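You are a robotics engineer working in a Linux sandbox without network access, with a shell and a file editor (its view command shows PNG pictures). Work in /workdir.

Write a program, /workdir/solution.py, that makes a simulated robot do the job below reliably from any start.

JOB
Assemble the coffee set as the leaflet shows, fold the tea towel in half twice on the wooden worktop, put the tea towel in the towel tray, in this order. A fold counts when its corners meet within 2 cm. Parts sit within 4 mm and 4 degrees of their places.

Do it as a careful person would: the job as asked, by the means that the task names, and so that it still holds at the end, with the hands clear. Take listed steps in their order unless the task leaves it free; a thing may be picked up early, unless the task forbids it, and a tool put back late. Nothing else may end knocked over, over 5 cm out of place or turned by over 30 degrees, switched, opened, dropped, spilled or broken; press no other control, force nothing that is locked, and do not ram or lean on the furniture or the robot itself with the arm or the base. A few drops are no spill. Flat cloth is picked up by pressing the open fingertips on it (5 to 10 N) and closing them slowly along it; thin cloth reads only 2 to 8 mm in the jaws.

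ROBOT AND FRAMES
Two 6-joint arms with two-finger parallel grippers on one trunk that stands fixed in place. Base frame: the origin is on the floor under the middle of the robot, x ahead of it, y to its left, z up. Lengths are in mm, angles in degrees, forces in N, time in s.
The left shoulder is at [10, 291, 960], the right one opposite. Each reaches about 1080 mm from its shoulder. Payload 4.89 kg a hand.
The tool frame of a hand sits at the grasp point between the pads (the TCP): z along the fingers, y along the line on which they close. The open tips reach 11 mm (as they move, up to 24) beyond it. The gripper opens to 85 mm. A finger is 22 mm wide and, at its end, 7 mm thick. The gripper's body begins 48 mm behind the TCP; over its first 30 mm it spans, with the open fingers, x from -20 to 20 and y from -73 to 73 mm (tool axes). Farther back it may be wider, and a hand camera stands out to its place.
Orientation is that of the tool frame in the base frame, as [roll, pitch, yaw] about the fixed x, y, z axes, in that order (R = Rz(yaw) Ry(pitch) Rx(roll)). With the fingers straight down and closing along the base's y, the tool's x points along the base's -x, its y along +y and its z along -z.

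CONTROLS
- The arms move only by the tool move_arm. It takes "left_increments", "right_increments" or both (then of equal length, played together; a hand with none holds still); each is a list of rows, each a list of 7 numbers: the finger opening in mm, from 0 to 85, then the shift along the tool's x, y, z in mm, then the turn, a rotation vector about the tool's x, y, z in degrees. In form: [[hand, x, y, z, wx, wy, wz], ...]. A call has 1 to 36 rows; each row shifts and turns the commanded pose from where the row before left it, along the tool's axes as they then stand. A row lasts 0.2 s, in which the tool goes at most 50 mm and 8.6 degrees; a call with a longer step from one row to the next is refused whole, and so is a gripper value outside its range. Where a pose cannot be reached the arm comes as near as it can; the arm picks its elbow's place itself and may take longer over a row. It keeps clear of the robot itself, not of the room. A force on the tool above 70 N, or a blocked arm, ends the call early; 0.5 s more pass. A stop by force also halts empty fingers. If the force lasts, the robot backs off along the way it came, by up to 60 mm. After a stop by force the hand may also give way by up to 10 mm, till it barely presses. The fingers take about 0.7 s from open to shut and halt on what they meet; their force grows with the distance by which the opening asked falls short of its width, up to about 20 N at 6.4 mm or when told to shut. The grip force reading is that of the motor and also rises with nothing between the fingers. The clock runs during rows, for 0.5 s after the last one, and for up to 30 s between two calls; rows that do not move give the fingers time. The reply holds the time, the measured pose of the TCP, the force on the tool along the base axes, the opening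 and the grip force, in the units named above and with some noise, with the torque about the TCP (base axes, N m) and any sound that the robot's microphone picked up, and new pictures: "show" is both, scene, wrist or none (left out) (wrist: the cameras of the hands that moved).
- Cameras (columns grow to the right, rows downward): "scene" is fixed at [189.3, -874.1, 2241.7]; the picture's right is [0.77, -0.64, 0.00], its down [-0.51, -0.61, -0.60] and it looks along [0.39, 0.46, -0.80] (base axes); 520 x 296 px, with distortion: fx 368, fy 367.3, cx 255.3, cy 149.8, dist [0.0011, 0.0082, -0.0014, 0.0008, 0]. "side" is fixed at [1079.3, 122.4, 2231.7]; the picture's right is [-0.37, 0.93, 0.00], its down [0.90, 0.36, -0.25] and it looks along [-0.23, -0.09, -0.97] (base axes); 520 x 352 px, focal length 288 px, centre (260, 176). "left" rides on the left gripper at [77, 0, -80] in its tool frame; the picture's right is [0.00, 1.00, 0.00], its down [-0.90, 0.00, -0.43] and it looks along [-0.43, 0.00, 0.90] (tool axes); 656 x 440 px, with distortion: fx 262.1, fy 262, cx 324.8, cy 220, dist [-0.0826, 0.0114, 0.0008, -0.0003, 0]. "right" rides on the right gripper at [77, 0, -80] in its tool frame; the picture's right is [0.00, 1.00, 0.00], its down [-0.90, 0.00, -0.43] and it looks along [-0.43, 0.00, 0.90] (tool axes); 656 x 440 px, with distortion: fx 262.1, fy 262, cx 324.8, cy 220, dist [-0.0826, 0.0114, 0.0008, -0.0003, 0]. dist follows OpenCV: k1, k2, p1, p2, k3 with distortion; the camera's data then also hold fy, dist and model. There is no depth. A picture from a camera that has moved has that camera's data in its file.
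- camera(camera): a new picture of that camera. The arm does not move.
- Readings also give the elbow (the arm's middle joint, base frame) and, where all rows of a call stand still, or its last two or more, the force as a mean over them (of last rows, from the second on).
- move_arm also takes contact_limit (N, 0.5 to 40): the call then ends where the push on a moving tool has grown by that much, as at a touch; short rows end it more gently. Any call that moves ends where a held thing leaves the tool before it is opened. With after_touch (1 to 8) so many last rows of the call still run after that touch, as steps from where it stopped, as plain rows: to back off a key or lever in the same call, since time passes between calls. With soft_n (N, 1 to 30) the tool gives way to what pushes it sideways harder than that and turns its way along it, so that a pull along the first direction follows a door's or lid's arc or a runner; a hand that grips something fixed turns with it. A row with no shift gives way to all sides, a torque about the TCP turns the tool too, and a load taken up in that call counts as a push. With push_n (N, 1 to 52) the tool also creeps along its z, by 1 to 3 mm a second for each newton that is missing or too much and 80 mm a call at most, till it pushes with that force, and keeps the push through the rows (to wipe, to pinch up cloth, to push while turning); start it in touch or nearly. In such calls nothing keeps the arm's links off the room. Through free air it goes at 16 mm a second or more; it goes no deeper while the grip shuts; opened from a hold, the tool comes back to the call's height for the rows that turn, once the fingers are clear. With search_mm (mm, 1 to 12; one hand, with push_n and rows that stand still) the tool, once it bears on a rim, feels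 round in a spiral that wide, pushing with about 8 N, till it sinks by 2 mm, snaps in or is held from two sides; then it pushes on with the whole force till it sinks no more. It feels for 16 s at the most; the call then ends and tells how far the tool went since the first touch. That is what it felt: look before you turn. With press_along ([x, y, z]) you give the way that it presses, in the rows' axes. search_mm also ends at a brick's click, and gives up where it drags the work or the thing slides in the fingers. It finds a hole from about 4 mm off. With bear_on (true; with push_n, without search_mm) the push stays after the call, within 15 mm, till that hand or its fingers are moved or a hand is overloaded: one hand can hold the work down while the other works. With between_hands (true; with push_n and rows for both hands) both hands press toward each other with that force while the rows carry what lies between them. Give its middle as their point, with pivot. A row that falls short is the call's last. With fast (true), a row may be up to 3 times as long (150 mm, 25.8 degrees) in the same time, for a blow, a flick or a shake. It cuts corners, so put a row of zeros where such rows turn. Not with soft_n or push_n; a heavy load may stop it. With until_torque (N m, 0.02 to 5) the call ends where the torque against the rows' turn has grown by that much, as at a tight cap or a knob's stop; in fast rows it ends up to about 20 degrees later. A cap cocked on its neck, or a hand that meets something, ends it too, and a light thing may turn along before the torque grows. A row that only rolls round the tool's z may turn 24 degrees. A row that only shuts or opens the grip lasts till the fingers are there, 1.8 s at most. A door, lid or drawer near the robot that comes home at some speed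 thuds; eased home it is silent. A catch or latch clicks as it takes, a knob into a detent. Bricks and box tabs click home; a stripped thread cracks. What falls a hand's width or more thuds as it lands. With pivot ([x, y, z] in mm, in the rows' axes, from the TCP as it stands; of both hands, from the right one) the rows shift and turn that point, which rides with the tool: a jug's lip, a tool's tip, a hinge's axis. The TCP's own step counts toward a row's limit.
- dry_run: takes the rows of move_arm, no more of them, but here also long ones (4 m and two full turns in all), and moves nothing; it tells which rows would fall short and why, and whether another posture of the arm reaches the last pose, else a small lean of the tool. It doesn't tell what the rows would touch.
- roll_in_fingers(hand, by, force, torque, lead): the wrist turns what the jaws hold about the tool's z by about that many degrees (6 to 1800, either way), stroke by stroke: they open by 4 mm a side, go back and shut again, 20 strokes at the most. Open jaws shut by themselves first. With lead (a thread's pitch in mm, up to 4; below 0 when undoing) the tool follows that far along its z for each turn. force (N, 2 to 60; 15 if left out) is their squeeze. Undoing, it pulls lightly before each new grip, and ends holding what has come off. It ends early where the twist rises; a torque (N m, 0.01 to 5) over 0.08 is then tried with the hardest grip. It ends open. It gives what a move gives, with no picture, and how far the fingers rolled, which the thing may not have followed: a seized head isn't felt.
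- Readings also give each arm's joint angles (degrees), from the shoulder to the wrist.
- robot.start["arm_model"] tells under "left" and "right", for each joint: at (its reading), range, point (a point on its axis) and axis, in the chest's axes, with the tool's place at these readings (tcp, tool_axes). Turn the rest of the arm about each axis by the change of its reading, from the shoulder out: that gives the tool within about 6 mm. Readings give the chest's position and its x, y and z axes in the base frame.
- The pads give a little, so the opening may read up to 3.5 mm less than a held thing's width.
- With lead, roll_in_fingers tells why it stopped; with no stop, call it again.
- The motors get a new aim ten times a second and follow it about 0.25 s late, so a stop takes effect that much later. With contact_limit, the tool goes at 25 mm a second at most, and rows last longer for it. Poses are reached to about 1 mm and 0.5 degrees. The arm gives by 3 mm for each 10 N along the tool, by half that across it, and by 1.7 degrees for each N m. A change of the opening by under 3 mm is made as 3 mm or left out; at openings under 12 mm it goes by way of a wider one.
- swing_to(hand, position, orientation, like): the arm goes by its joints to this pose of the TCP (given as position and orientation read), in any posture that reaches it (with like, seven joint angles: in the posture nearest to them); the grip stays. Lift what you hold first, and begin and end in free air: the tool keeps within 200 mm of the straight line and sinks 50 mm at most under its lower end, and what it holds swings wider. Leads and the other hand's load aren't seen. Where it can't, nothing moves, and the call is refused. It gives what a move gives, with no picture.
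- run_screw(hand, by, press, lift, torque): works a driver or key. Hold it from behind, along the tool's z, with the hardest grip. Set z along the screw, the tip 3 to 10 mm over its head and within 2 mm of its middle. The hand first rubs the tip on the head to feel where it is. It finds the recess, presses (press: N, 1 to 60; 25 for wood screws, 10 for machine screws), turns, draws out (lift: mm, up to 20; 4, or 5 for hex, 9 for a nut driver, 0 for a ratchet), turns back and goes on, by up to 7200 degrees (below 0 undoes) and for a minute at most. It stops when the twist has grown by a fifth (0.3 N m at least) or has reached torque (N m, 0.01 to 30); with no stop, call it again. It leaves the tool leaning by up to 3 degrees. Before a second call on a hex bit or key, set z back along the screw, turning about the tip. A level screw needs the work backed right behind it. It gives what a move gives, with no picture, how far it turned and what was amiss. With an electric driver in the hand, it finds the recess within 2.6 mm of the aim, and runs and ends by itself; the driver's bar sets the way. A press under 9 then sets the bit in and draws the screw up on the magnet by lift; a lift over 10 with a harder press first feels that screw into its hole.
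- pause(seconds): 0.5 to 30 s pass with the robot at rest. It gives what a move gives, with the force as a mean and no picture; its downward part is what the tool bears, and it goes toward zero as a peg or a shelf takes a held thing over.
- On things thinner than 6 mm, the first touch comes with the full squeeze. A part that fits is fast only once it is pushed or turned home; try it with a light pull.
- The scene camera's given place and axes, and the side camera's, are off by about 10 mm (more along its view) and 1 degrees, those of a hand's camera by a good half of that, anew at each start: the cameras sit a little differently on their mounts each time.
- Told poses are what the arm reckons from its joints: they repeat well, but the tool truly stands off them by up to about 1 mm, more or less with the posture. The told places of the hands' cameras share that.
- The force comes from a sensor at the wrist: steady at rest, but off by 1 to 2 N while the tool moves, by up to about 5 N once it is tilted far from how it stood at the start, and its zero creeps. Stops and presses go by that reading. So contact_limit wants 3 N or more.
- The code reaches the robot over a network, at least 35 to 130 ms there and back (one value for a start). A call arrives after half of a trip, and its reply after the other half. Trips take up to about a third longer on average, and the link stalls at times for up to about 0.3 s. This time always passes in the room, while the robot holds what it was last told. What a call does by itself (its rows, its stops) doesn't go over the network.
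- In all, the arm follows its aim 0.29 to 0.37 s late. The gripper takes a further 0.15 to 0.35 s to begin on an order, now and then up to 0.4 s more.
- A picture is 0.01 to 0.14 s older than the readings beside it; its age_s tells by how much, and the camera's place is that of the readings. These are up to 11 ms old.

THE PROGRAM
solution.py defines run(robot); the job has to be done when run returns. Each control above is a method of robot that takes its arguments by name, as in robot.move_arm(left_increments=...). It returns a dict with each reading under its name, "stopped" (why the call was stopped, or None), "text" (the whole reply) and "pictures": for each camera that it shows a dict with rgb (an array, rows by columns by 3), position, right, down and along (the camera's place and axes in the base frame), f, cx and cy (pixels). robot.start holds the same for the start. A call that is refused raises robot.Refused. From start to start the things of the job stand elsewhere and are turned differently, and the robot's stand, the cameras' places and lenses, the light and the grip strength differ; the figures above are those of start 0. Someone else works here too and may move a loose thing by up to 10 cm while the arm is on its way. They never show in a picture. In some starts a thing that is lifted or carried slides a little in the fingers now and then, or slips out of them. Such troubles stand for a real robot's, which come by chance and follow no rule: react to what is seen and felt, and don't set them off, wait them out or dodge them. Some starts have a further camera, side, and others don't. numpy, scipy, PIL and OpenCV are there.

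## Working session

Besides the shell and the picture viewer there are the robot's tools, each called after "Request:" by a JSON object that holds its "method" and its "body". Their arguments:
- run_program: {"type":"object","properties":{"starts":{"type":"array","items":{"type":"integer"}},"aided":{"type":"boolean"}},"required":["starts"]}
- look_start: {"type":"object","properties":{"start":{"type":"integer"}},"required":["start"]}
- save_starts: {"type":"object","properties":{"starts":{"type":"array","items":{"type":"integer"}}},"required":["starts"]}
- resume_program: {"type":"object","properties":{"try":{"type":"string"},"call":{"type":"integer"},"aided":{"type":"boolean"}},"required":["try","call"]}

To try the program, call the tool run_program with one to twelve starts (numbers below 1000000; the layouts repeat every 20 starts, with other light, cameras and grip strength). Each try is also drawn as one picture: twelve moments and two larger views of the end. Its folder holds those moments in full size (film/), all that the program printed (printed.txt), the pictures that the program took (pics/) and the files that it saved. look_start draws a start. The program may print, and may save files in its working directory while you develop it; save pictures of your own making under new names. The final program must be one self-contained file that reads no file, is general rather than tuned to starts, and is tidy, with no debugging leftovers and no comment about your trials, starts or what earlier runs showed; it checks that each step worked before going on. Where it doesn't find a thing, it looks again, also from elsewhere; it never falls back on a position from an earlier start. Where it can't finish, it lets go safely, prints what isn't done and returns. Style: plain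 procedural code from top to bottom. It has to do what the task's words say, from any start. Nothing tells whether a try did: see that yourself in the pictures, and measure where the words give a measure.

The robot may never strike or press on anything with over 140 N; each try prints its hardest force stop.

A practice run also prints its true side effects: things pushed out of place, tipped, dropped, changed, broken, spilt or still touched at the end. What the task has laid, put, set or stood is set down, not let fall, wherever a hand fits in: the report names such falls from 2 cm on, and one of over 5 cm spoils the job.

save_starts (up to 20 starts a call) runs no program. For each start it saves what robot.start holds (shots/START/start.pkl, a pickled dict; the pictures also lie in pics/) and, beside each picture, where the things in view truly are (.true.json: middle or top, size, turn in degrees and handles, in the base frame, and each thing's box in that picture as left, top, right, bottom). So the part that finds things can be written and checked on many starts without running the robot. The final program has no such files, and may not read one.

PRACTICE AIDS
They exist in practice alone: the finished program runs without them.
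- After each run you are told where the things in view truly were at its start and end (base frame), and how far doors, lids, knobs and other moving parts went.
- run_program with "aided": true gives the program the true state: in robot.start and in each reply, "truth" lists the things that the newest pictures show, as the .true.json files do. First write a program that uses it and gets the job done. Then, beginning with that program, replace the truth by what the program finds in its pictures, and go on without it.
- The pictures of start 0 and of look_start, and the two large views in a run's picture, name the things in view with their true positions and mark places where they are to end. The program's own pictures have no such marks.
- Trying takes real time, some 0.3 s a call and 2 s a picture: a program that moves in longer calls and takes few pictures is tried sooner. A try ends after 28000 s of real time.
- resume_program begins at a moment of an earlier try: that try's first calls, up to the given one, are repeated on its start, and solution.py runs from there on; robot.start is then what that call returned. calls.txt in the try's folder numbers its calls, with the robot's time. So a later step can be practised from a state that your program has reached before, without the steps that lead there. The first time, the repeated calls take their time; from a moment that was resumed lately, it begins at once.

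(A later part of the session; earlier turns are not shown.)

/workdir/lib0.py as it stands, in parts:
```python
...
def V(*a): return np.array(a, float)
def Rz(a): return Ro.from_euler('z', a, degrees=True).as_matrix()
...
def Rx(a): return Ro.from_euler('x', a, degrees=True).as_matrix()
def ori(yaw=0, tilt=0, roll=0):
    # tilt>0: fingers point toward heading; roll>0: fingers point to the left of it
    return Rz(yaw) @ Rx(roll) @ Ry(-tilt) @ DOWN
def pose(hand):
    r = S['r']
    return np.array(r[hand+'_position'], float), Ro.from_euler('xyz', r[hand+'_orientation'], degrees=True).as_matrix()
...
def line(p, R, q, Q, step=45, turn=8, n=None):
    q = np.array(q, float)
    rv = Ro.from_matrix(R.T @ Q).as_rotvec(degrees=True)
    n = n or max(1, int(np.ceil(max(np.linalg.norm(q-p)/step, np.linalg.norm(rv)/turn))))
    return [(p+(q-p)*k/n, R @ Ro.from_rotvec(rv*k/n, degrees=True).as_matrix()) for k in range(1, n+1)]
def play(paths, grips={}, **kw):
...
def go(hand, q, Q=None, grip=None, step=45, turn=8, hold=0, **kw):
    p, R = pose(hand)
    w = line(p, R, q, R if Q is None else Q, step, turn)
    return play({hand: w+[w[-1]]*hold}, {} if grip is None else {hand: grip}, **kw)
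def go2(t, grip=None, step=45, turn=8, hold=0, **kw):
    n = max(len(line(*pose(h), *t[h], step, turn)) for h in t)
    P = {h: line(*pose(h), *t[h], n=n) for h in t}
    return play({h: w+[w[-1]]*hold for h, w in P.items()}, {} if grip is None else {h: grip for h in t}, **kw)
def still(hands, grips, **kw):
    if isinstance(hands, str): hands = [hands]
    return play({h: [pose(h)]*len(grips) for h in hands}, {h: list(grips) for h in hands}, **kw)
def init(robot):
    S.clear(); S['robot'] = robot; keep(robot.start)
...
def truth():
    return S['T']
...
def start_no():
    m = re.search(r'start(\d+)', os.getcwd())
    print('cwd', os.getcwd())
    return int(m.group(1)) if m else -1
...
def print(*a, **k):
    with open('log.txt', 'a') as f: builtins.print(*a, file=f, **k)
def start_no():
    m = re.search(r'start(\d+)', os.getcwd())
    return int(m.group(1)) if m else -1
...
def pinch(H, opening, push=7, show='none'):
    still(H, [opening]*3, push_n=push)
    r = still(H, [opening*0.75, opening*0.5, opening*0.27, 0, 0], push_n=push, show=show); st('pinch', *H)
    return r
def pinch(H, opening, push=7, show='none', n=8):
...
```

View /workdir/tmp/m.png

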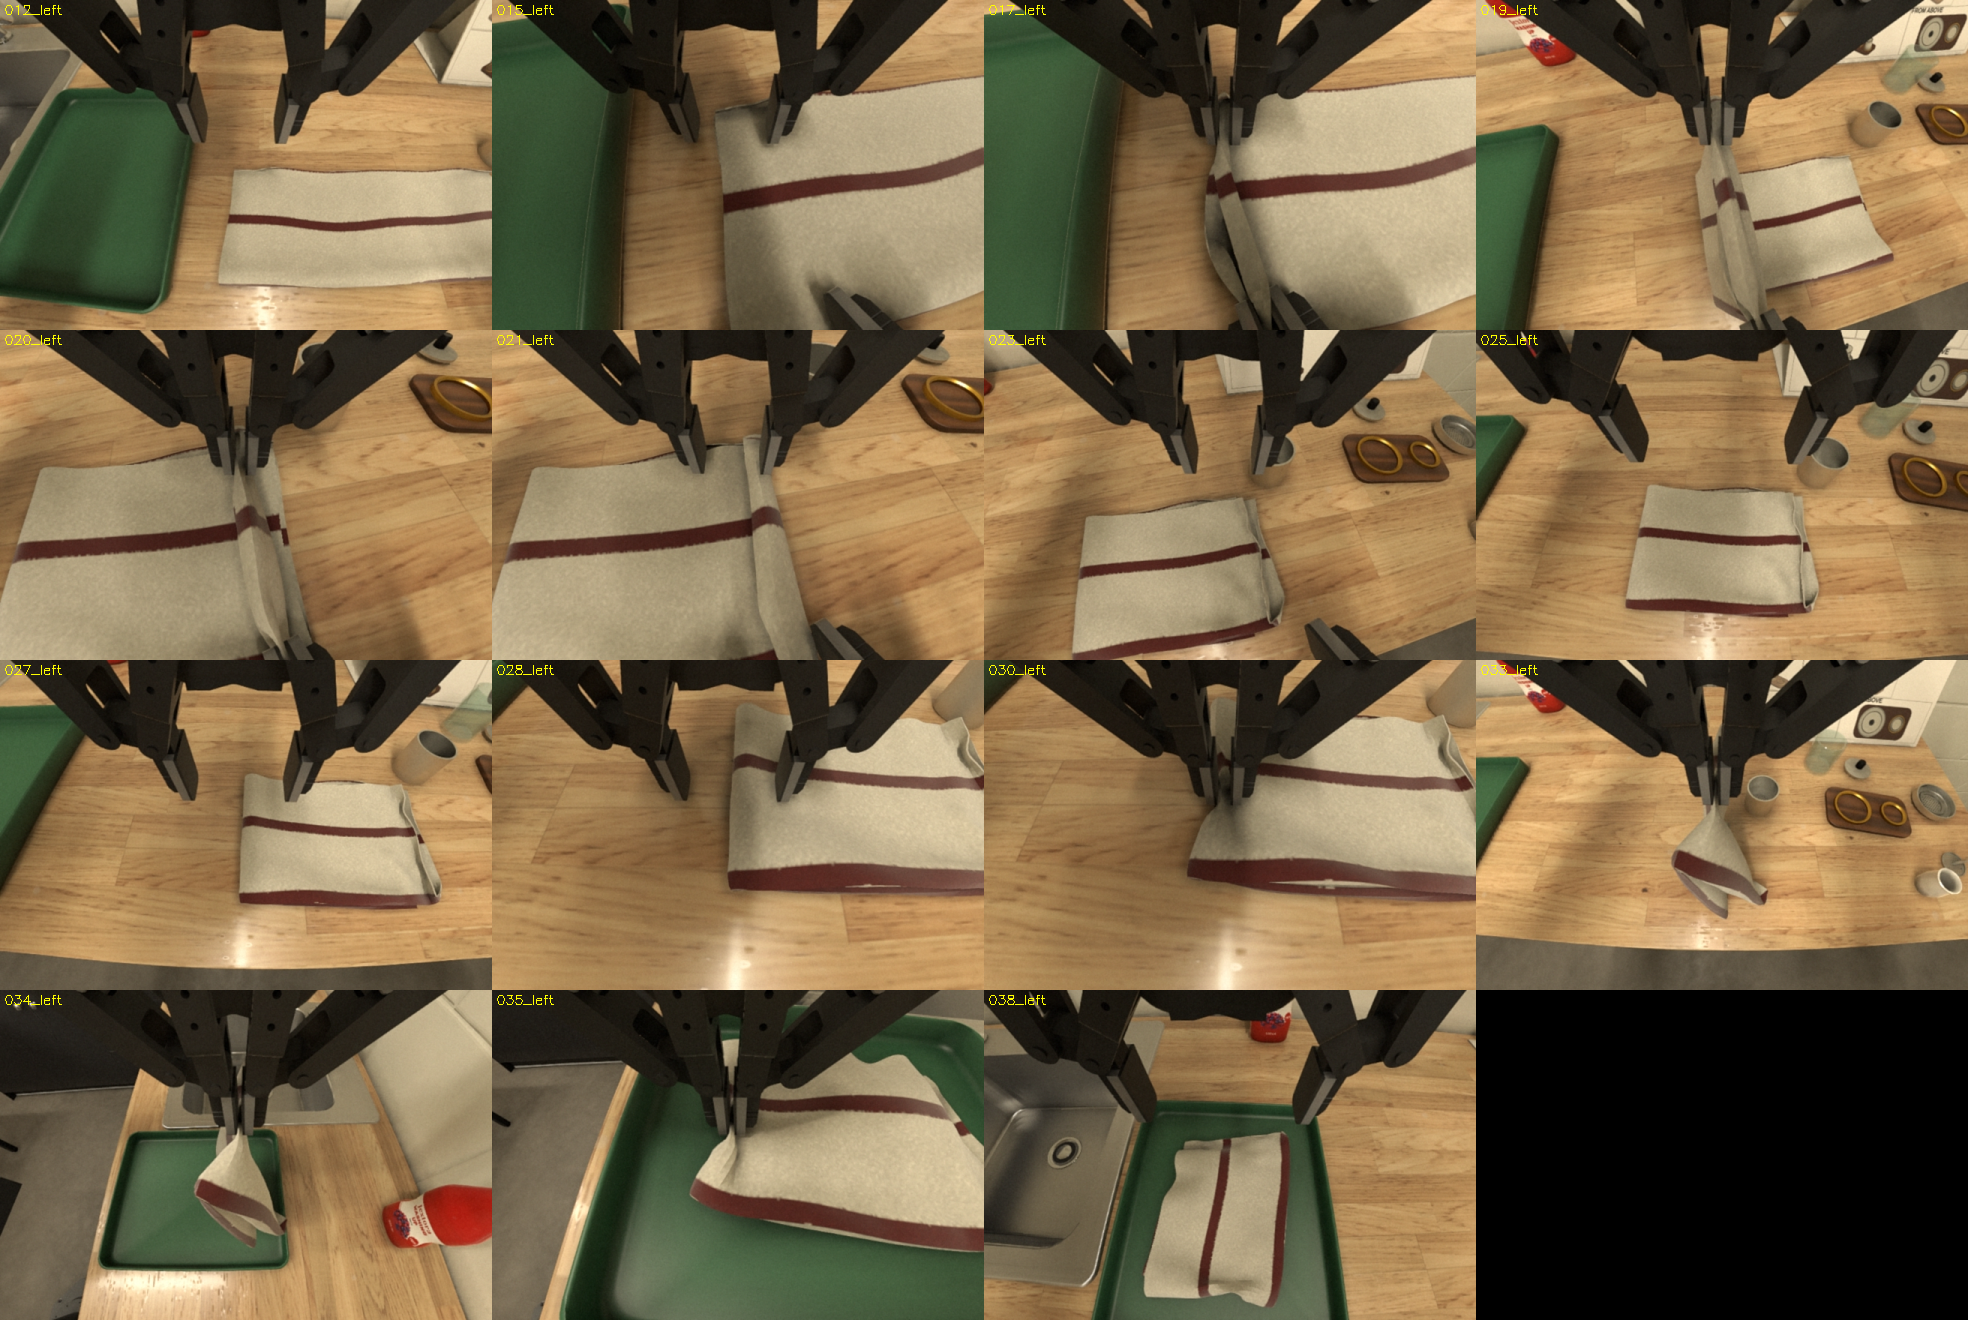

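```bash
cd /workdir; cat >> lib0.py <<'E'
def towel(tag=''):
    t = truth()['tea towel']
    c = np.array(t['own_corners'])
    d = {f'{a}{b}': np.linalg.norm((c[a]-c[b])[:2]) for a, b in [(0,1),(3,2),(0,3),(1,2),(0,2),(1,3)]}
    rel = ' '.join('c%d(%+d,%+d,%d)' % (k, *(c[k]-c[1])[:2], c[k][2]-910) for k in (0, 3, 2))
    if d['03'] > 300: rel = 'c0(%+d,%+d,%d) c3-c2(%+d,%+d,%d) c2(%d,%d)' % (*(c[0]-c[1])[:2], c[0][2]-910, *(c[3]-c[2])[:2], c[3][2]-910, *c[2][:2])
    print('#', tag, 'c1(%d,%d,%d)' % (*c[1][:2], c[1][2]-910), rel, 'top', int(t['top_z']-910), 'max %.0f' % (max(d.values()) if d['03'] < 300 else max(d['01'], d['32'])))
    return c
def fold1(depth=22, opening=36, inset=16, far=772, dy=0, bias=0, rel=(37, 14)):
    c = towel()
    H = ('left', 'right')
    Q = {'left': ori(90), 'right': ori(-90)}
    dx = depth - opening/2
    a = {'right': c[0]+V(dx, inset, 0), 'left': c[3]+V(dx, -inset, 0)}
    go2({h: (a[h]+V(0,0,150), Q[h]) for h in H}, grip=opening)
    go2({h: (a[h]+V(0,0,28), Q[h]) for h in H})
    pinch(H, opening)
    a = {h: pose(h)[0] for h in H}
    D = far - (c[1,0]+c[2,0])/2 + 20
    play({h: line(a[h], Q[h], a[h]+V(0,0,25), Q[h], 15) + line(a[h]+V(0,0,25), Q[h], a[h]+V(D,dy,30), Q[h], 25) for h in H}, show='wrist'); c = towel('drag')
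    a = {h: pose(h)[0]*V(1,1,0)+V(0,0,911) for h in H}
    b = {'right': c[1]+V(-rel[0], inset-bias, 0), 'left': c[2]+V(-rel[1], -inset-bias, 0)}
    def arc(h, s, hi=105):
        t = np.pi*s
        m = (a[h]+b[h])/2; e = (b[h]-a[h])/2
        return (m - e*np.cos(t) + V(0,0,30+hi*np.sin(t)), Q[h])
    play({h: [arc(h, s) for s in np.linspace(0.12, 0.98, 18)] for h in H})
    still(H, [30])
    go2({h: (pose(h)[0]+V(15,0,100), Q[h]) for h in H}, step=20)
def fold2(d2=30, o2=42, tA=36, psi=0, push=7, roll=0, rel=32, hi=140, gxl=20):
    go2({'left': (V(740,260,1080), ori()), 'right': (V(600,-30,1080), ori(0, tA))}, grip=o2, show='wrist'); c = towel('fold1')
    H = ['left', 'right']
    gx = {'left': gxl, 'right': 128}
    def tip(h, p, r=0):
        Q = Rx(-r) @ (ori(psi, tA) if h == 'right' else ori(-psi))
        return p - Q[:,2]*24 + V(0, 0, 6 if h == 'right' else 0), Q
    e = (c[2]+c[3])/2
    a = {h: V(e[0]-gx[h], c[3][1]-(d2-o2/2), 911) for h in H}
    go2({h: tip(h, a[h]+V(0,0,80)) for h in H})
    go2({h: tip(h, a[h]+V(0,0,6)) for h in H})
    off = c[2][1]-c[3][1]
    pinch(H, o2, push=push, show='wrist'); c = towel('pinch2')
    e = (c[0]+c[1])/2
    b = {h: V(e[0]-gx[h], c[1][1]+rel+off, 917) for h in H}
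    def arc(h, s):
        t = np.pi*s
        m = (a[h]+b[h])/2; e = (b[h]-a[h])/2
        return tip(h, m - e*np.cos(t) + V(0,0,8+hi*np.sin(t)), roll*s)
    play({h: [arc(h, s) for s in np.linspace(0.02, 0.98, 30)] for h in H}, show='wrist'); towel('down2')
    still(H, [36])
    go2({h: (pose(h)[0]+V(0,-15,100), pose(h)[1]) for h in H}, step=20)
    go2({'right': (V(500,-230,1100), ori()), 'left': (V(730,-20,1070), ori())}, grip=56, show='wrist'); c = towel('fold2')
    return c
def spine_pinch(c, o3=56, d3=36, gx=72, push=7):
    e = (c[0]+c[1])/2
    sp = V(e[0]-gx, c[1][1]+193, 911)
    go('left', sp+V(0,o3/2-d3,100), ori(), grip=o3)
    go('left', sp+V(0,o3/2-d3,32), ori())
    pinch(['left'], o3, push=push, show='wrist'); return towel('pinch3')
def tray():
    t = truth()['towel tray']; return np.array(t.get('top', t.get('centre')))*V(1,1,0), (t['yaw']+45) % 90 - 45
def poly(hand, pts, step=20):
    p, R = pose(hand); w = []
    for q, Q in pts:
        w += line(p, R, q, Q, step, 5); p, R = q, Q
    return w
E
cat > body.py <<'E'
def run(robot):
    init(robot)
    v = (start_no()//20) % 12
    bias, roll, mode, h = [(0,0,'low',70), (10,0,'low',70), (14,0,'low',100), (10,25,'low',50), (14,25,'low',70), (10,0,'low',130),
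                           (0,0,'hang',70), (10,0,'hang',70), (14,0,'hang',100), (10,25,'hang',100), (18,0,'low',85), (18,25,'hang',130)][v]
    print('# variant', v, bias, roll, mode, h)
    fold1(dy=-25, bias=bias)
    c = fold2(roll=roll)
    spine_pinch(c)
    tr, yaw = tray()
    p, Q = pose('left')
    T = lambda x, y, z: tr + Rz(yaw) @ V(x, y, 0) + V(0, 0, 934+z)
    if mode == 'low':
        Q1 = ori(yaw)
        play({'left': poly('left', [(p+V(0,20,35), Q), (T(0,-230,h*0.7), Q1), (T(0,-150,h), Q1), (T(0,-40,h), Q1)])}, show='both'); towel('rim')
        play({'left': poly('left', [(T(0,50,(h+30)/2), Q1), (T(0,97,22), Q1)], 12)}, show='both'); towel('laid')
        still(['left'], [24])
    else:
        play({'left': [(p+V(0,-170*(1-np.cos(t)),180*np.sin(t)), Q) for t in np.linspace(0.1, np.pi/2, 12)]})
        Q1 = ori(yaw-90)
        x0 = 110-170-h
        go('left', pose('left')[0]+V(0,0,75), show='none')
        go('left', T(x0,0,255), Q1, step=25, turn=5, hold=3, show='both'); towel('over')
        play({'left': poly('left', [(T(x0,0,215), Q1), (T(x0+90,0,130), Q1), (T(x0+160,0,45), Q1), (T(110,0,22), Q1)], 14)}, show='both'); towel('laid')
        still(['left'], [30])
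    go('left', pose('left')[0]+V(0,0,120), step=20)
    go('left', V(tr[0]+30, tr[1], 1080), ori(), grip=85, show='wrist'); towel('end')
E
cat lib0.py body.py > solution.py
cat > show.sh <<'E'
#!/bin/bash
# usage: show.sh prefix pattern
for d in $(ls -d /workdir/runs/$1_start* | sort -t't' -k3 -n); do echo "== $(basename $d) $(grep variant $d/log.txt)  w: $(grep '^pinch t' $d/log.txt | awk '{printf "%s ",$(NF-1)}')"; grep -E "^# ($2)|stopped" $d/log.txt; done
E
chmod +x show.sh
```

```text
(no output)
```

Request:
{"method": "run_program", "body": {"starts": [6,26,46,66,86,106,126,146,166,186,206,226], "aided": true}}

```text
start 6: the program ran to its end; ended at 79 s after 26 calls; force stops 0; side effects: none; picture: runs/008_start6/film.png
truly, at the start (base frame, mm): serving board middle [795.0, -364.0, 916.0], turned -99.0 degrees; tasting glass middle [906.0, -289.0, 945.0], turned -164.0 degrees; filter saucer middle [816.0, -512.0, 919.0], turned 9.0 degrees; filter chamber middle [808.0, -159.0, 936.0], turned 131.0 degrees; filter press middle [692.0, -501.0, 931.0], turned 27.0 degrees; filter lid middle [898.0, -374.0, 923.0], turned -174.0 degrees; milk pot middle [658.0, -427.0, 932.0], turned -5.0 degrees; tea towel middle [870.0, 101.0, 911.0], its own corners [[712.0, -104.0, 911.0], [1013.0, -107.0, 911.0], [1022.0, 296.0, 911.0], [721.0, 298.0, 911.0]], 100% lying open; wooden worktop top [890.0, -9.0, 910.0], turned -90.0 degrees; towel tray top [762.0, 459.0, 914.0], turned -91.0 degrees
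truly, at the end (base frame, mm): serving board middle [795.0, -364.0, 916.0], turned -99.0 degrees; tasting glass middle [906.0, -289.0, 945.0], turned -164.0 degrees; filter saucer middle [816.0, -512.0, 919.0], turned 9.0 degrees; filter chamber middle [808.0, -159.0, 936.0], turned 131.0 degrees; filter press middle [692.0, -501.0, 931.0], turned 27.0 degrees; filter lid middle [898.0, -374.0, 923.0], turned -174.0 degrees; milk pot middle [658.0, -427.0, 932.0], turned -5.0 degrees; tea towel middle [761.0, 485.0, 920.0], its own corners [[836.0, 392.0, 924.0], [821.0, 383.0, 916.0], [757.0, 518.0, 919.0], [816.0, 372.0, 919.0]], 25% lying open; wooden worktop top [890.0, -9.0, 910.0], turned -90.0 degrees; towel tray top [762.0, 459.0, 914.0], turned -91.0 degrees; towel tray middle [762.0, 459.0, 925.0], turned -91.0 degrees; washing-up liquid middle [1120.0, 380.0, 1022.0], turned -90.0 degrees
truly, parts that move: top sink unit drawer slides from 0 (shut) to 475 (open) mm: 0 at the start, 0 to 0 on the way, 0 at the end; second sink unit drawer slides from 0 (shut) to 475 (open) mm: 0 at the start, 0 to 0 on the way, 0 at the end; tap lever turns from 0 (shut) to 40 (open) degrees: 0 at the start, 0 to 0 on the way, 0 at the end; tap spout turns from 0 (shut) to 60 (open) degrees: 0 at the start, 0 to 0 on the way, 0 at the end

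start 26: the program ran to its end; ended at 88 s after 26 calls; force stops 0; side effects: none; picture: runs/008_start26/film.png
truly, at the start (base frame, mm): serving board middle [795.0, -364.0, 916.0], turned -99.0 degrees; tasting glass middle [906.0, -289.0, 945.0], turned -164.0 degrees; filter saucer middle [816.0, -512.0, 919.0], turned 9.0 degrees; filter chamber middle [808.0, -159.0, 936.0], turned 131.0 degrees; filter press middle [692.0, -501.0, 931.0], turned 27.0 degrees; filter lid middle [898.0, -374.0, 923.0], turned -174.0 degrees; milk pot middle [658.0, -427.0, 932.0], turned -5.0 degrees; tea towel middle [870.0, 101.0, 911.0], its own corners [[712.0, -104.0, 911.0], [1013.0, -107.0, 911.0], [1022.0, 296.0, 911.0], [721.0, 298.0, 911.0]], 100% lying open; wooden worktop top [890.0, -9.0, 910.0], turned -90.0 degrees; towel tray top [762.0, 459.0, 914.0], turned -91.0 degrees
truly, at the end (base frame, mm): serving board middle [795.0, -364.0, 916.0], turned -99.0 degrees; tasting glass middle [906.0, -289.0, 945.0], turned -164.0 degrees; filter saucer middle [816.0, -512.0, 919.0], turned 9.0 degrees; filter chamber middle [808.0, -159.0, 936.0], turned 131.0 degrees; filter press middle [692.0, -501.0, 931.0], turned 27.0 degrees; filter lid middle [898.0, -374.0, 923.0], turned -174.0 degrees; milk pot middle [658.0, -427.0, 932.0], turned -5.0 degrees; tea towel middle [770.0, 486.0, 919.0], its own corners [[841.0, 387.0, 925.0], [844.0, 395.0, 915.0], [828.0, 436.0, 923.0], [832.0, 385.0, 921.0]], 24% lying open; wooden worktop top [890.0, -9.0, 910.0], turned -90.0 degrees; towel tray top [762.0, 460.0, 914.0], turned -91.0 degrees; towel tray middle [762.0, 460.0, 925.0], turned -91.0 degrees; washing-up liquid middle [1120.0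, 380.0, 1022.0], turned -90.0 degrees
truly, parts that move: top sink unit drawer slides from 0 (shut) to 475 (open) mm: 0 at the start, 0 to 0 on the way, 0 at the end; second sink unit drawer slides from 0 (shut) to 475 (open) mm: 0 at the start, 0 to 0 on the way, 0 at the end; tap lever turns from 0 (shut) to 40 (open) degrees: 0 at the start, 0 to 0 on the way, 0 at the end; tap spout turns from 0 (shut) to 60 (open) degrees: 0 at the start, 0 to 0 on the way, 0 at the end

start 46: the program ran to its end; ended at 79 s after 26 calls; force stops 0; side effects: none; picture: runs/008_start46/film.png
truly, at the start (base frame, mm): serving board middle [795.0, -364.0, 916.0], turned -99.0 degrees; tasting glass middle [906.0, -289.0, 945.0], turned -164.0 degrees; filter saucer middle [816.0, -512.0, 919.0], turned 9.0 degrees; filter chamber middle [808.0, -159.0, 936.0], turned 131.0 degrees; filter press middle [692.0, -501.0, 931.0], turned 27.0 degrees; filter lid middle [898.0, -374.0, 923.0], turned -174.0 degrees; milk pot middle [658.0, -427.0, 932.0], turned -5.0 degrees; tea towel middle [870.0, 101.0, 911.0], its own corners [[712.0, -104.0, 911.0], [1013.0, -107.0, 911.0], [1022.0, 296.0, 911.0], [721.0, 298.0, 911.0]], 100% lying open; wooden worktop top [890.0, -9.0, 910.0], turned -90.0 degrees; towel tray top [762.0, 459.0, 914.0], turned -91.0 degrees
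truly, at the end (base frame, mm): serving board middle [795.0, -364.0, 916.0], turned -99.0 degrees; tasting glass middle [906.0, -289.0, 945.0], turned -164.0 degrees; filter saucer middle [816.0, -512.0, 919.0], turned 9.0 degrees; filter chamber middle [808.0, -159.0, 936.0], turned 131.0 degrees; filter press middle [692.0, -501.0, 931.0], turned 27.0 degrees; filter lid middle [898.0, -374.0, 923.0], turned -174.0 degrees; milk pot middle [658.0, -427.0, 932.0], turned -5.0 degrees; tea towel middle [763.0, 478.0, 918.0], its own corners [[823.0, 368.0, 927.0], [834.0, 380.0, 915.0], [807.0, 387.0, 931.0], [821.0, 382.0, 920.0]], 26% lying open; wooden worktop top [890.0, -9.0, 910.0], turned -90.0 degrees; towel tray top [762.0, 460.0, 914.0], turned -91.0 degrees; towel tray middle [762.0, 460.0, 925.0], turned -91.0 degrees; washing-up liquid middle [1120.0, 380.0, 1022.0], turned -90.0 degrees
truly, parts that move: top sink unit drawer slides from 0 (shut) to 475 (open) mm: 0 at the start, 0 to 0 on the way, 0 at the end; second sink unit drawer slides from 0 (shut) to 475 (open) mm: 0 at the start, 0 to 0 on the way, 0 at the end; tap lever turns from 0 (shut) to 40 (open) degrees: 0 at the start, 0 to 0 on the way, 0 at the end; tap spout turns from 0 (shut) to 60 (open) degrees: 0 at the start, 0 to 0 on the way, 0 at the end

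start 66: the program ran to its end; ended at 83 s after 26 calls; force stops 0; side effects: none; picture: runs/008_start66/film.png
truly, at the start (base frame, mm): serving board middle [795.0, -364.0, 916.0], turned -99.0 degrees; tasting glass middle [906.0, -289.0, 945.0], turned -164.0 degrees; filter saucer middle [816.0, -512.0, 919.0], turned 9.0 degrees; filter chamber middle [808.0, -159.0, 936.0], turned 131.0 degrees; filter press middle [692.0, -501.0, 931.0], turned 27.0 degrees; filter lid middle [898.0, -374.0, 923.0], turned -174.0 degrees; milk pot middle [658.0, -427.0, 932.0], turned -5.0 degrees; tea towel middle [870.0, 101.0, 911.0], its own corners [[712.0, -104.0, 911.0], [1013.0, -107.0, 911.0], [1022.0, 296.0, 911.0], [721.0, 298.0, 911.0]], 100% lying open; wooden worktop top [890.0, -9.0, 910.0], turned -90.0 degrees; towel tray top [762.0, 459.0, 914.0], turned -91.0 degrees
truly, at the end (base frame, mm): serving board middle [795.0, -364.0, 916.0], turned -99.0 degrees; tasting glass middle [906.0, -289.0, 945.0], turned -164.0 degrees; filter saucer middle [816.0, -512.0, 919.0], turned 9.0 degrees; filter chamber middle [808.0, -159.0, 936.0], turned 131.0 degrees; filter press middle [692.0, -501.0, 931.0], turned 27.0 degrees; filter lid middle [898.0, -374.0, 923.0], turned -174.0 degrees; milk pot middle [658.0, -427.0, 932.0], turned -5.0 degrees; tea towel middle [765.0, 480.0, 919.0], its own corners [[836.0, 385.0, 925.0], [834.0, 381.0, 915.0], [820.0, 425.0, 929.0], [822.0, 377.0, 922.0]], 24% lying open; wooden worktop top [890.0, -9.0, 910.0], turned -90.0 degrees; towel tray top [762.0, 459.0, 914.0], turned -91.0 degrees; towel tray middle [762.0, 459.0, 925.0], turned -91.0 degrees; washing-up liquid middle [1120.0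, 380.0, 1022.0], turned -90.0 degrees
truly, parts that move: top sink unit drawer slides from 0 (shut) to 475 (open) mm: 0 at the start, 0 to 0 on the way, 0 at the end; second sink unit drawer slides from 0 (shut) to 475 (open) mm: 0 at the start, 0 to 0 on the way, 0 at the end; tap lever turns from 0 (shut) to 40 (open) degrees: 0 at the start, 0 to 0 on the way, 0 at the end; tap spout turns from 0 (shut) to 60 (open) degrees: 0 at the start, 0 to 0 on the way, 0 at the end

start 86: the program ran to its end; ended at 79 s after 26 calls; force stops 0; side effects: none; picture: runs/008_start86/film.png
truly, at the start (base frame, mm): serving board middle [795.0, -364.0, 916.0], turned -99.0 degrees; tasting glass middle [906.0, -289.0, 945.0], turned -164.0 degrees; filter saucer middle [816.0, -512.0, 919.0], turned 9.0 degrees; filter chamber middle [808.0, -159.0, 936.0], turned 131.0 degrees; filter press middle [692.0, -501.0, 931.0], turned 27.0 degrees; filter lid middle [898.0, -374.0, 923.0], turned -174.0 degrees; milk pot middle [658.0, -427.0, 932.0], turned -5.0 degrees; tea towel middle [870.0, 101.0, 911.0], its own corners [[712.0, -104.0, 911.0], [1013.0, -107.0, 911.0], [1022.0, 296.0, 911.0], [721.0, 298.0, 911.0]], 100% lying open; wooden worktop top [890.0, -9.0, 910.0], turned -90.0 degrees; towel tray top [762.0, 459.0, 914.0], turned -91.0 degrees
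truly, at the end (base frame, mm): serving board middle [795.0, -364.0, 916.0], turned -99.0 degrees; tasting glass middle [906.0, -289.0, 945.0], turned -164.0 degrees; filter saucer middle [816.0, -512.0, 919.0], turned 9.0 degrees; filter chamber middle [808.0, -159.0, 936.0], turned 131.0 degrees; filter press middle [692.0, -501.0, 931.0], turned 27.0 degrees; filter lid middle [898.0, -374.0, 923.0], turned -174.0 degrees; milk pot middle [658.0, -427.0, 932.0], turned -5.0 degrees; tea towel middle [768.0, 477.0, 918.0], its own corners [[839.0, 379.0, 922.0], [843.0, 388.0, 915.0], [829.0, 419.0, 929.0], [842.0, 385.0, 936.0]], 24% lying open; wooden worktop top [890.0, -9.0, 910.0], turned -90.0 degrees; towel tray top [762.0, 459.0, 914.0], turned -91.0 degrees; towel tray middle [762.0, 459.0, 925.0], turned -91.0 degrees; washing-up liquid middle [1120.0, 380.0, 1022.0], turned -90.0 degrees
truly, parts that move: top sink unit drawer slides from 0 (shut) to 475 (open) mm: 0 at the start, 0 to 0 on the way, 0 at the end; second sink unit drawer slides from 0 (shut) to 475 (open) mm: 0 at the start, 0 to 0 on the way, 0 at the end; tap lever turns from 0 (shut) to 40 (open) degrees: 0 at the start, 0 to 0 on the way, 0 at the end; tap spout turns from 0 (shut) to 60 (open) degrees: 0 at the start, 0 to 0 on the way, 0 at the end

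start 106: the program ran to its end; ended at 89 s after 26 calls; force stops 0; side effects: none; picture: runs/008_start106/film.png
truly, at the start (base frame, mm): serving board middle [795.0, -364.0, 916.0], turned -99.0 degrees; tasting glass middle [906.0, -289.0, 945.0], turned -164.0 degrees; filter saucer middle [816.0, -512.0, 919.0], turned 9.0 degrees; filter chamber middle [808.0, -159.0, 936.0], turned 131.0 degrees; filter press middle [692.0, -501.0, 931.0], turned 27.0 degrees; filter lid middle [898.0, -374.0, 923.0], turned -174.0 degrees; milk pot middle [658.0, -427.0, 932.0], turned -5.0 degrees; tea towel middle [870.0, 101.0, 911.0], its own corners [[712.0, -104.0, 911.0], [1013.0, -107.0, 911.0], [1022.0, 296.0, 911.0], [721.0, 298.0, 911.0]], 100% lying open; wooden worktop top [890.0, -9.0, 910.0], turned -90.0 degrees; towel tray top [762.0, 459.0, 914.0], turned -91.0 degrees
truly, at the end (base frame, mm): serving board middle [795.0, -364.0, 916.0], turned -99.0 degrees; tasting glass middle [906.0, -289.0, 945.0], turned -164.0 degrees; filter saucer middle [816.0, -512.0, 919.0], turned 9.0 degrees; filter chamber middle [808.0, -159.0, 936.0], turned 131.0 degrees; filter press middle [692.0, -501.0, 931.0], turned 27.0 degrees; filter lid middle [898.0, -374.0, 923.0], turned -174.0 degrees; milk pot middle [658.0, -427.0, 932.0], turned -5.0 degrees; tea towel middle [769.0, 485.0, 919.0], its own corners [[833.0, 378.0, 921.0], [833.0, 388.0, 915.0], [828.0, 395.0, 929.0], [829.0, 384.0, 921.0]], 26% lying open; wooden worktop top [890.0, -9.0, 910.0], turned -90.0 degrees; towel tray top [762.0, 459.0, 914.0], turned -91.0 degrees; towel tray middle [762.0, 459.0, 925.0], turned -91.0 degrees; washing-up liquid middle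 [1120.0, 380.0, 1022.0], turned -90.0 degrees
truly, parts that move: top sink unit drawer slides from 0 (shut) to 475 (open) mm: 0 at the start, 0 to 0 on the way, 0 at the end; second sink unit drawer slides from 0 (shut) to 475 (open) mm: 0 at the start, 0 to 0 on the way, 0 at the end; tap lever turns from 0 (shut) to 40 (open) degrees: 0 at the start, 0 to 0 on the way, 0 at the end; tap spout turns from 0 (shut) to 60 (open) degrees: 0 at the start, 0 to 0 on the way, 0 at the end

start 126: the program ran to its end; ended at 91 s after 28 calls; force stops 0; side effects: none; picture: runs/008_start126/film.png
truly, at the start (base frame, mm): serving board middle [795.0, -364.0, 916.0], turned -99.0 degrees; tasting glass middle [906.0, -289.0, 945.0], turned -164.0 degrees; filter saucer middle [816.0, -512.0, 919.0], turned 9.0 degrees; filter chamber middle [808.0, -159.0, 936.0], turned 131.0 degrees; filter press middle [692.0, -501.0, 931.0], turned 27.0 degrees; filter lid middle [898.0, -374.0, 923.0], turned -174.0 degrees; milk pot middle [658.0, -427.0, 932.0], turned -5.0 degrees; tea towel middle [870.0, 101.0, 911.0], its own corners [[712.0, -104.0, 911.0], [1013.0, -107.0, 911.0], [1022.0, 296.0, 911.0], [721.0, 298.0, 911.0]], 100% lying open; wooden worktop top [890.0, -9.0, 910.0], turned -90.0 degrees; towel tray top [762.0, 459.0, 914.0], turned -91.0 degrees
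truly, at the end (base frame, mm): serving board middle [795.0, -364.0, 916.0], turned -99.0 degrees; tasting glass middle [906.0, -289.0, 945.0], turned -164.0 degrees; filter saucer middle [816.0, -512.0, 919.0], turned 9.0 degrees; filter chamber middle [808.0, -159.0, 936.0], turned 131.0 degrees; filter press middle [692.0, -501.0, 931.0], turned 27.0 degrees; filter lid middle [898.0, -374.0, 923.0], turned -174.0 degrees; milk pot middle [658.0, -427.0, 932.0], turned -5.0 degrees; tea towel middle [808.0, 460.0, 919.0], its own corners [[711.0, 394.0, 924.0], [712.0, 401.0, 915.0], [713.0, 404.0, 936.0], [698.0, 421.0, 922.0]], 27% lying open; wooden worktop top [890.0, -9.0, 910.0], turned -90.0 degrees; towel tray top [762.0, 459.0, 914.0], turned -91.0 degrees; towel tray middle [762.0, 459.0, 925.0], turned -91.0 degrees; washing-up liquid middle [1120.0, 380.0, 1022.0], turned -90.0 degrees
truly, parts that move: top sink unit drawer slides from 0 (shut) to 475 (open) mm: 0 at the start, 0 to 0 on the way, 0 at the end; second sink unit drawer slides from 0 (shut) to 475 (open) mm: 0 at the start, 0 to 0 on the way, 0 at the end; tap lever turns from 0 (shut) to 40 (open) degrees: 0 at the start, 0 to 0 on the way, 0 at the end

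start 146: the program ran to its end; ended at 96 s after 28 calls; force stops 0; side effects: none; picture: runs/008_start146/film.png
truly, at the start (base frame, mm): serving board middle [795.0, -364.0, 916.0], turned -99.0 degrees; tasting glass middle [906.0, -289.0, 945.0], turned -164.0 degrees; filter saucer middle [816.0, -512.0, 919.0], turned 9.0 degrees; filter chamber middle [808.0, -159.0, 936.0], turned 131.0 degrees; filter press middle [692.0, -501.0, 931.0], turned 27.0 degrees; filter lid middle [898.0, -374.0, 923.0], turned -174.0 degrees; milk pot middle [658.0, -427.0, 932.0], turned -5.0 degrees; tea towel middle [870.0, 101.0, 911.0], its own corners [[712.0, -104.0, 911.0], [1013.0, -107.0, 911.0], [1022.0, 296.0, 911.0], [721.0, 298.0, 911.0]], 100% lying open; wooden worktop top [890.0, -9.0, 910.0], turned -90.0 degrees; towel tray top [762.0, 459.0, 914.0], turned -91.0 degrees
truly, at the end (base frame, mm): serving board middle [795.0, -364.0, 916.0], turned -99.0 degrees; tasting glass middle [906.0, -289.0, 945.0], turned -164.0 degrees; filter saucer middle [816.0, -512.0, 919.0], turned 9.0 degrees; filter chamber middle [808.0, -159.0, 936.0], turned 131.0 degrees; filter press middle [692.0, -501.0, 931.0], turned 27.0 degrees; filter lid middle [898.0, -374.0, 923.0], turned -174.0 degrees; milk pot middle [658.0, -427.0, 932.0], turned -5.0 degrees; tea towel middle [800.0, 459.0, 919.0], its own corners [[702.0, 392.0, 925.0], [713.0, 388.0, 915.0], [700.0, 410.0, 933.0], [694.0, 414.0, 920.0]], 27% lying open; wooden worktop top [890.0, -9.0, 910.0], turned -90.0 degrees; towel tray top [762.0, 459.0, 914.0], turned -91.0 degrees; towel tray middle [762.0, 459.0, 925.0], turned -91.0 degrees; washing-up liquid middle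 [1120.0, 380.0, 1022.0], turned -90.0 degrees
truly, parts that move: top sink unit drawer slides from 0 (shut) to 475 (open) mm: 0 at the start, 0 to 0 on the way, 0 at the end; second sink unit drawer slides from 0 (shut) to 475 (open) mm: 0 at the start, 0 to 0 on the way, 0 at the end; tap lever turns from 0 (shut) to 40 (open) degrees: 0 at the start, 0 to 0 on the way, 0 at the end

start 166: the program ran to its end; ended at 93 s after 28 calls; force stops 0; side effects: none; picture: runs/008_start166/film.png
truly, at the start (base frame, mm): serving board middle [795.0, -364.0, 916.0], turned -99.0 degrees; tasting glass middle [906.0, -289.0, 945.0], turned -164.0 degrees; filter saucer middle [816.0, -512.0, 919.0], turned 9.0 degrees; filter chamber middle [808.0, -159.0, 936.0], turned 131.0 degrees; filter press middle [692.0, -501.0, 931.0], turned 27.0 degrees; filter lid middle [898.0, -374.0, 923.0], turned -174.0 degrees; milk pot middle [658.0, -427.0, 932.0], turned -5.0 degrees; tea towel middle [870.0, 101.0, 911.0], its own corners [[712.0, -104.0, 911.0], [1013.0, -107.0, 911.0], [1022.0, 296.0, 911.0], [721.0, 298.0, 911.0]], 100% lying open; wooden worktop top [890.0, -9.0, 910.0], turned -90.0 degrees; towel tray top [762.0, 459.0, 914.0], turned -91.0 degrees
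truly, at the end (base frame, mm): serving board middle [795.0, -364.0, 916.0], turned -99.0 degrees; tasting glass middle [906.0, -289.0, 945.0], turned -164.0 degrees; filter saucer middle [816.0, -512.0, 919.0], turned 9.0 degrees; filter chamber middle [808.0, -159.0, 936.0], turned 131.0 degrees; filter press middle [692.0, -501.0, 931.0], turned 27.0 degrees; filter lid middle [898.0, -374.0, 923.0], turned -174.0 degrees; milk pot middle [658.0, -427.0, 932.0], turned -5.0 degrees; tea towel middle [795.0, 456.0, 918.0], its own corners [[698.0, 382.0, 923.0], [754.0, 390.0, 915.0], [683.0, 408.0, 926.0], [692.0, 401.0, 918.0]], 29% lying open; wooden worktop top [890.0, -9.0, 910.0], turned -90.0 degrees; towel tray top [762.0, 459.0, 914.0], turned -91.0 degrees; towel tray middle [762.0, 459.0, 925.0], turned -91.0 degrees; washing-up liquid middle [1120.0, 380.0, 1022.0], turned -90.0 degrees
truly, parts that move: top sink unit drawer slides from 0 (shut) to 475 (open) mm: 0 at the start, 0 to 0 on the way, 0 at the end; second sink unit drawer slides from 0 (shut) to 475 (open) mm: 0 at the start, 0 to 0 on the way, 0 at the end; tap lever turns from 0 (shut) to 40 (open) degrees: 0 at the start, 0 to 0 on the way, 0 at the end

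start 186: the program ran to its end; ended at 94 s after 29 calls; force stops 0; side effects: none; picture: runs/008_start186/film.png
truly, at the start (base frame, mm): serving board middle [795.0, -364.0, 916.0], turned -99.0 degrees; tasting glass middle [906.0, -289.0, 945.0], turned -164.0 degrees; filter saucer middle [816.0, -512.0, 919.0], turned 9.0 degrees; filter chamber middle [808.0, -159.0, 936.0], turned 131.0 degrees; filter press middle [692.0, -501.0, 931.0], turned 27.0 degrees; filter lid middle [898.0, -374.0, 923.0], turned -174.0 degrees; milk pot middle [658.0, -427.0, 932.0], turned -5.0 degrees; tea towel middle [870.0, 101.0, 911.0], its own corners [[712.0, -104.0, 911.0], [1013.0, -107.0, 911.0], [1022.0, 296.0, 911.0], [721.0, 298.0, 911.0]], 100% lying open; wooden worktop top [890.0, -9.0, 910.0], turned -90.0 degrees; towel tray top [762.0, 459.0, 914.0], turned -91.0 degrees
truly, at the end (base frame, mm): serving board middle [795.0, -364.0, 916.0], turned -99.0 degrees; tasting glass middle [906.0, -289.0, 945.0], turned -164.0 degrees; filter saucer middle [816.0, -512.0, 919.0], turned 9.0 degrees; filter chamber middle [808.0, -159.0, 936.0], turned 131.0 degrees; filter press middle [692.0, -501.0, 931.0], turned 27.0 degrees; filter lid middle [898.0, -374.0, 923.0], turned -174.0 degrees; milk pot middle [658.0, -427.0, 932.0], turned -5.0 degrees; tea towel middle [676.0, 99.0, 927.0], its own corners [[640.0, 33.0, 911.0], [739.0, 39.0, 913.0], [700.0, 20.0, 917.0], [653.0, -4.0, 911.0]], 21% lying open; wooden worktop top [890.0, -9.0, 910.0], turned -90.0 degrees; towel tray top [762.0, 459.0, 914.0], turned -91.0 degrees; towel tray middle [762.0, 459.0, 925.0], turned -91.0 degrees; washing-up liquid middle [1120.0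, 380.0, 1022.0], turned -90.0 degrees
truly, parts that move: top sink unit drawer slides from 0 (shut) to 475 (open) mm: 0 at the start, 0 to 0 on the way, 0 at the end; second sink unit drawer slides from 0 (shut) to 475 (open) mm: 0 at the start, 0 to 0 on the way, 0 at the end; tap lever turns from 0 (shut) to 40 (open) degrees: 0 at the start, 0 to 0 on the way, 0 at the end

start 206: the program ran to its end; ended at 82 s after 26 calls; force stops 0; side effects: none; picture: runs/008_start206/film.png
truly, at the start (base frame, mm): serving board middle [795.0, -364.0, 916.0], turned -99.0 degrees; tasting glass middle [906.0, -289.0, 945.0], turned -164.0 degrees; filter saucer middle [816.0, -512.0, 919.0], turned 9.0 degrees; filter chamber middle [808.0, -159.0, 936.0], turned 131.0 degrees; filter press middle [692.0, -501.0, 931.0], turned 27.0 degrees; filter lid middle [898.0, -374.0, 923.0], turned -174.0 degrees; milk pot middle [658.0, -427.0, 932.0], turned -5.0 degrees; tea towel middle [870.0, 101.0, 911.0], its own corners [[712.0, -104.0, 911.0], [1013.0, -107.0, 911.0], [1022.0, 296.0, 911.0], [721.0, 298.0, 911.0]], 100% lying open; wooden worktop top [890.0, -9.0, 910.0], turned -90.0 degrees; towel tray top [762.0, 459.0, 914.0], turned -91.0 degrees
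truly, at the end (base frame, mm): serving board middle [795.0, -364.0, 916.0], turned -99.0 degrees; tasting glass middle [906.0, -289.0, 945.0], turned -164.0 degrees; filter saucer middle [816.0, -512.0, 919.0], turned 9.0 degrees; filter chamber middle [808.0, -159.0, 936.0], turned 131.0 degrees; filter press middle [692.0, -501.0, 931.0], turned 27.0 degrees; filter lid middle [898.0, -374.0, 923.0], turned -174.0 degrees; milk pot middle [658.0, -427.0, 932.0], turned -5.0 degrees; tea towel middle [762.0, 473.0, 919.0], its own corners [[830.0, 367.0, 924.0], [839.0, 382.0, 915.0], [808.0, 417.0, 926.0], [819.0, 368.0, 921.0]], 25% lying open; wooden worktop top [890.0, -9.0, 910.0], turned -90.0 degrees; towel tray top [762.0, 459.0, 914.0], turned -91.0 degrees; towel tray middle [762.0, 459.0, 925.0], turned -91.0 degrees; washing-up liquid middle [1120.0, 380.0, 1022.0], turned -90.0 degrees
truly, parts that move: top sink unit drawer slides from 0 (shut) to 475 (open) mm: 0 at the start, 0 to 0 on the way, 0 at the end; second sink unit drawer slides from 0 (shut) to 475 (open) mm: 0 at the start, 0 to 0 on the way, 0 at the end; tap lever turns from 0 (shut) to 40 (open) degrees: 0 at the start, 0 to 0 on the way, 0 at the end; tap spout turns from 0 (shut) to 60 (open) degrees: 0 at the start, 0 to 0 on the way, 0 at the end

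start 226: the program ran to its end; ended at 89 s after 28 calls; force stops 0; side effects: none; picture: runs/008_start226/film.png
truly, at the start (base frame, mm): serving board middle [795.0, -364.0, 916.0], turned -99.0 degrees; tasting glass middle [906.0, -289.0, 945.0], turned -164.0 degrees; filter saucer middle [816.0, -512.0, 919.0], turned 9.0 degrees; filter chamber middle [808.0, -159.0, 936.0], turned 131.0 degrees; filter press middle [692.0, -501.0, 931.0], turned 27.0 degrees; filter lid middle [898.0, -374.0, 923.0], turned -174.0 degrees; milk pot middle [658.0, -427.0, 932.0], turned -5.0 degrees; tea towel middle [870.0, 101.0, 911.0], its own corners [[712.0, -104.0, 911.0], [1013.0, -107.0, 911.0], [1022.0, 296.0, 911.0], [721.0, 298.0, 911.0]], 100% lying open; wooden worktop top [890.0, -9.0, 910.0], turned -90.0 degrees; towel tray top [762.0, 459.0, 914.0], turned -91.0 degrees
truly, at the end (base frame, mm): serving board middle [795.0, -364.0, 916.0], turned -99.0 degrees; tasting glass middle [906.0, -289.0, 945.0], turned -164.0 degrees; filter saucer middle [816.0, -512.0, 919.0], turned 9.0 degrees; filter chamber middle [808.0, -159.0, 936.0], turned 131.0 degrees; filter press middle [692.0, -501.0, 931.0], turned 27.0 degrees; filter lid middle [898.0, -374.0, 923.0], turned -174.0 degrees; milk pot middle [658.0, -427.0, 932.0], turned -5.0 degrees; tea towel middle [786.0, 456.0, 918.0], its own corners [[688.0, 377.0, 918.0], [713.0, 367.0, 915.0], [673.0, 414.0, 916.0], [684.0, 387.0, 917.0]], 29% lying open; wooden worktop top [890.0, -9.0, 910.0], turned -90.0 degrees; towel tray top [762.0, 459.0, 914.0], turned -91.0 degrees; towel tray middle [762.0, 459.0, 925.0], turned -91.0 degrees; washing-up liquid middle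 [1120.0, 380.0, 1022.0], turned -90.0 degrees
truly, parts that move: top sink unit drawer slides from 0 (shut) to 475 (open) mm: 0 at the start, 0 to 0 on the way, 0 at the end; second sink unit drawer slides from 0 (shut) to 475 (open) mm: 0 at the start, 0 to 0 on the way, 0 at the end; tap lever turns from 0 (shut) to 40 (open) degrees: 0 at the start, 0 to 0 on the way, 0 at the end
```

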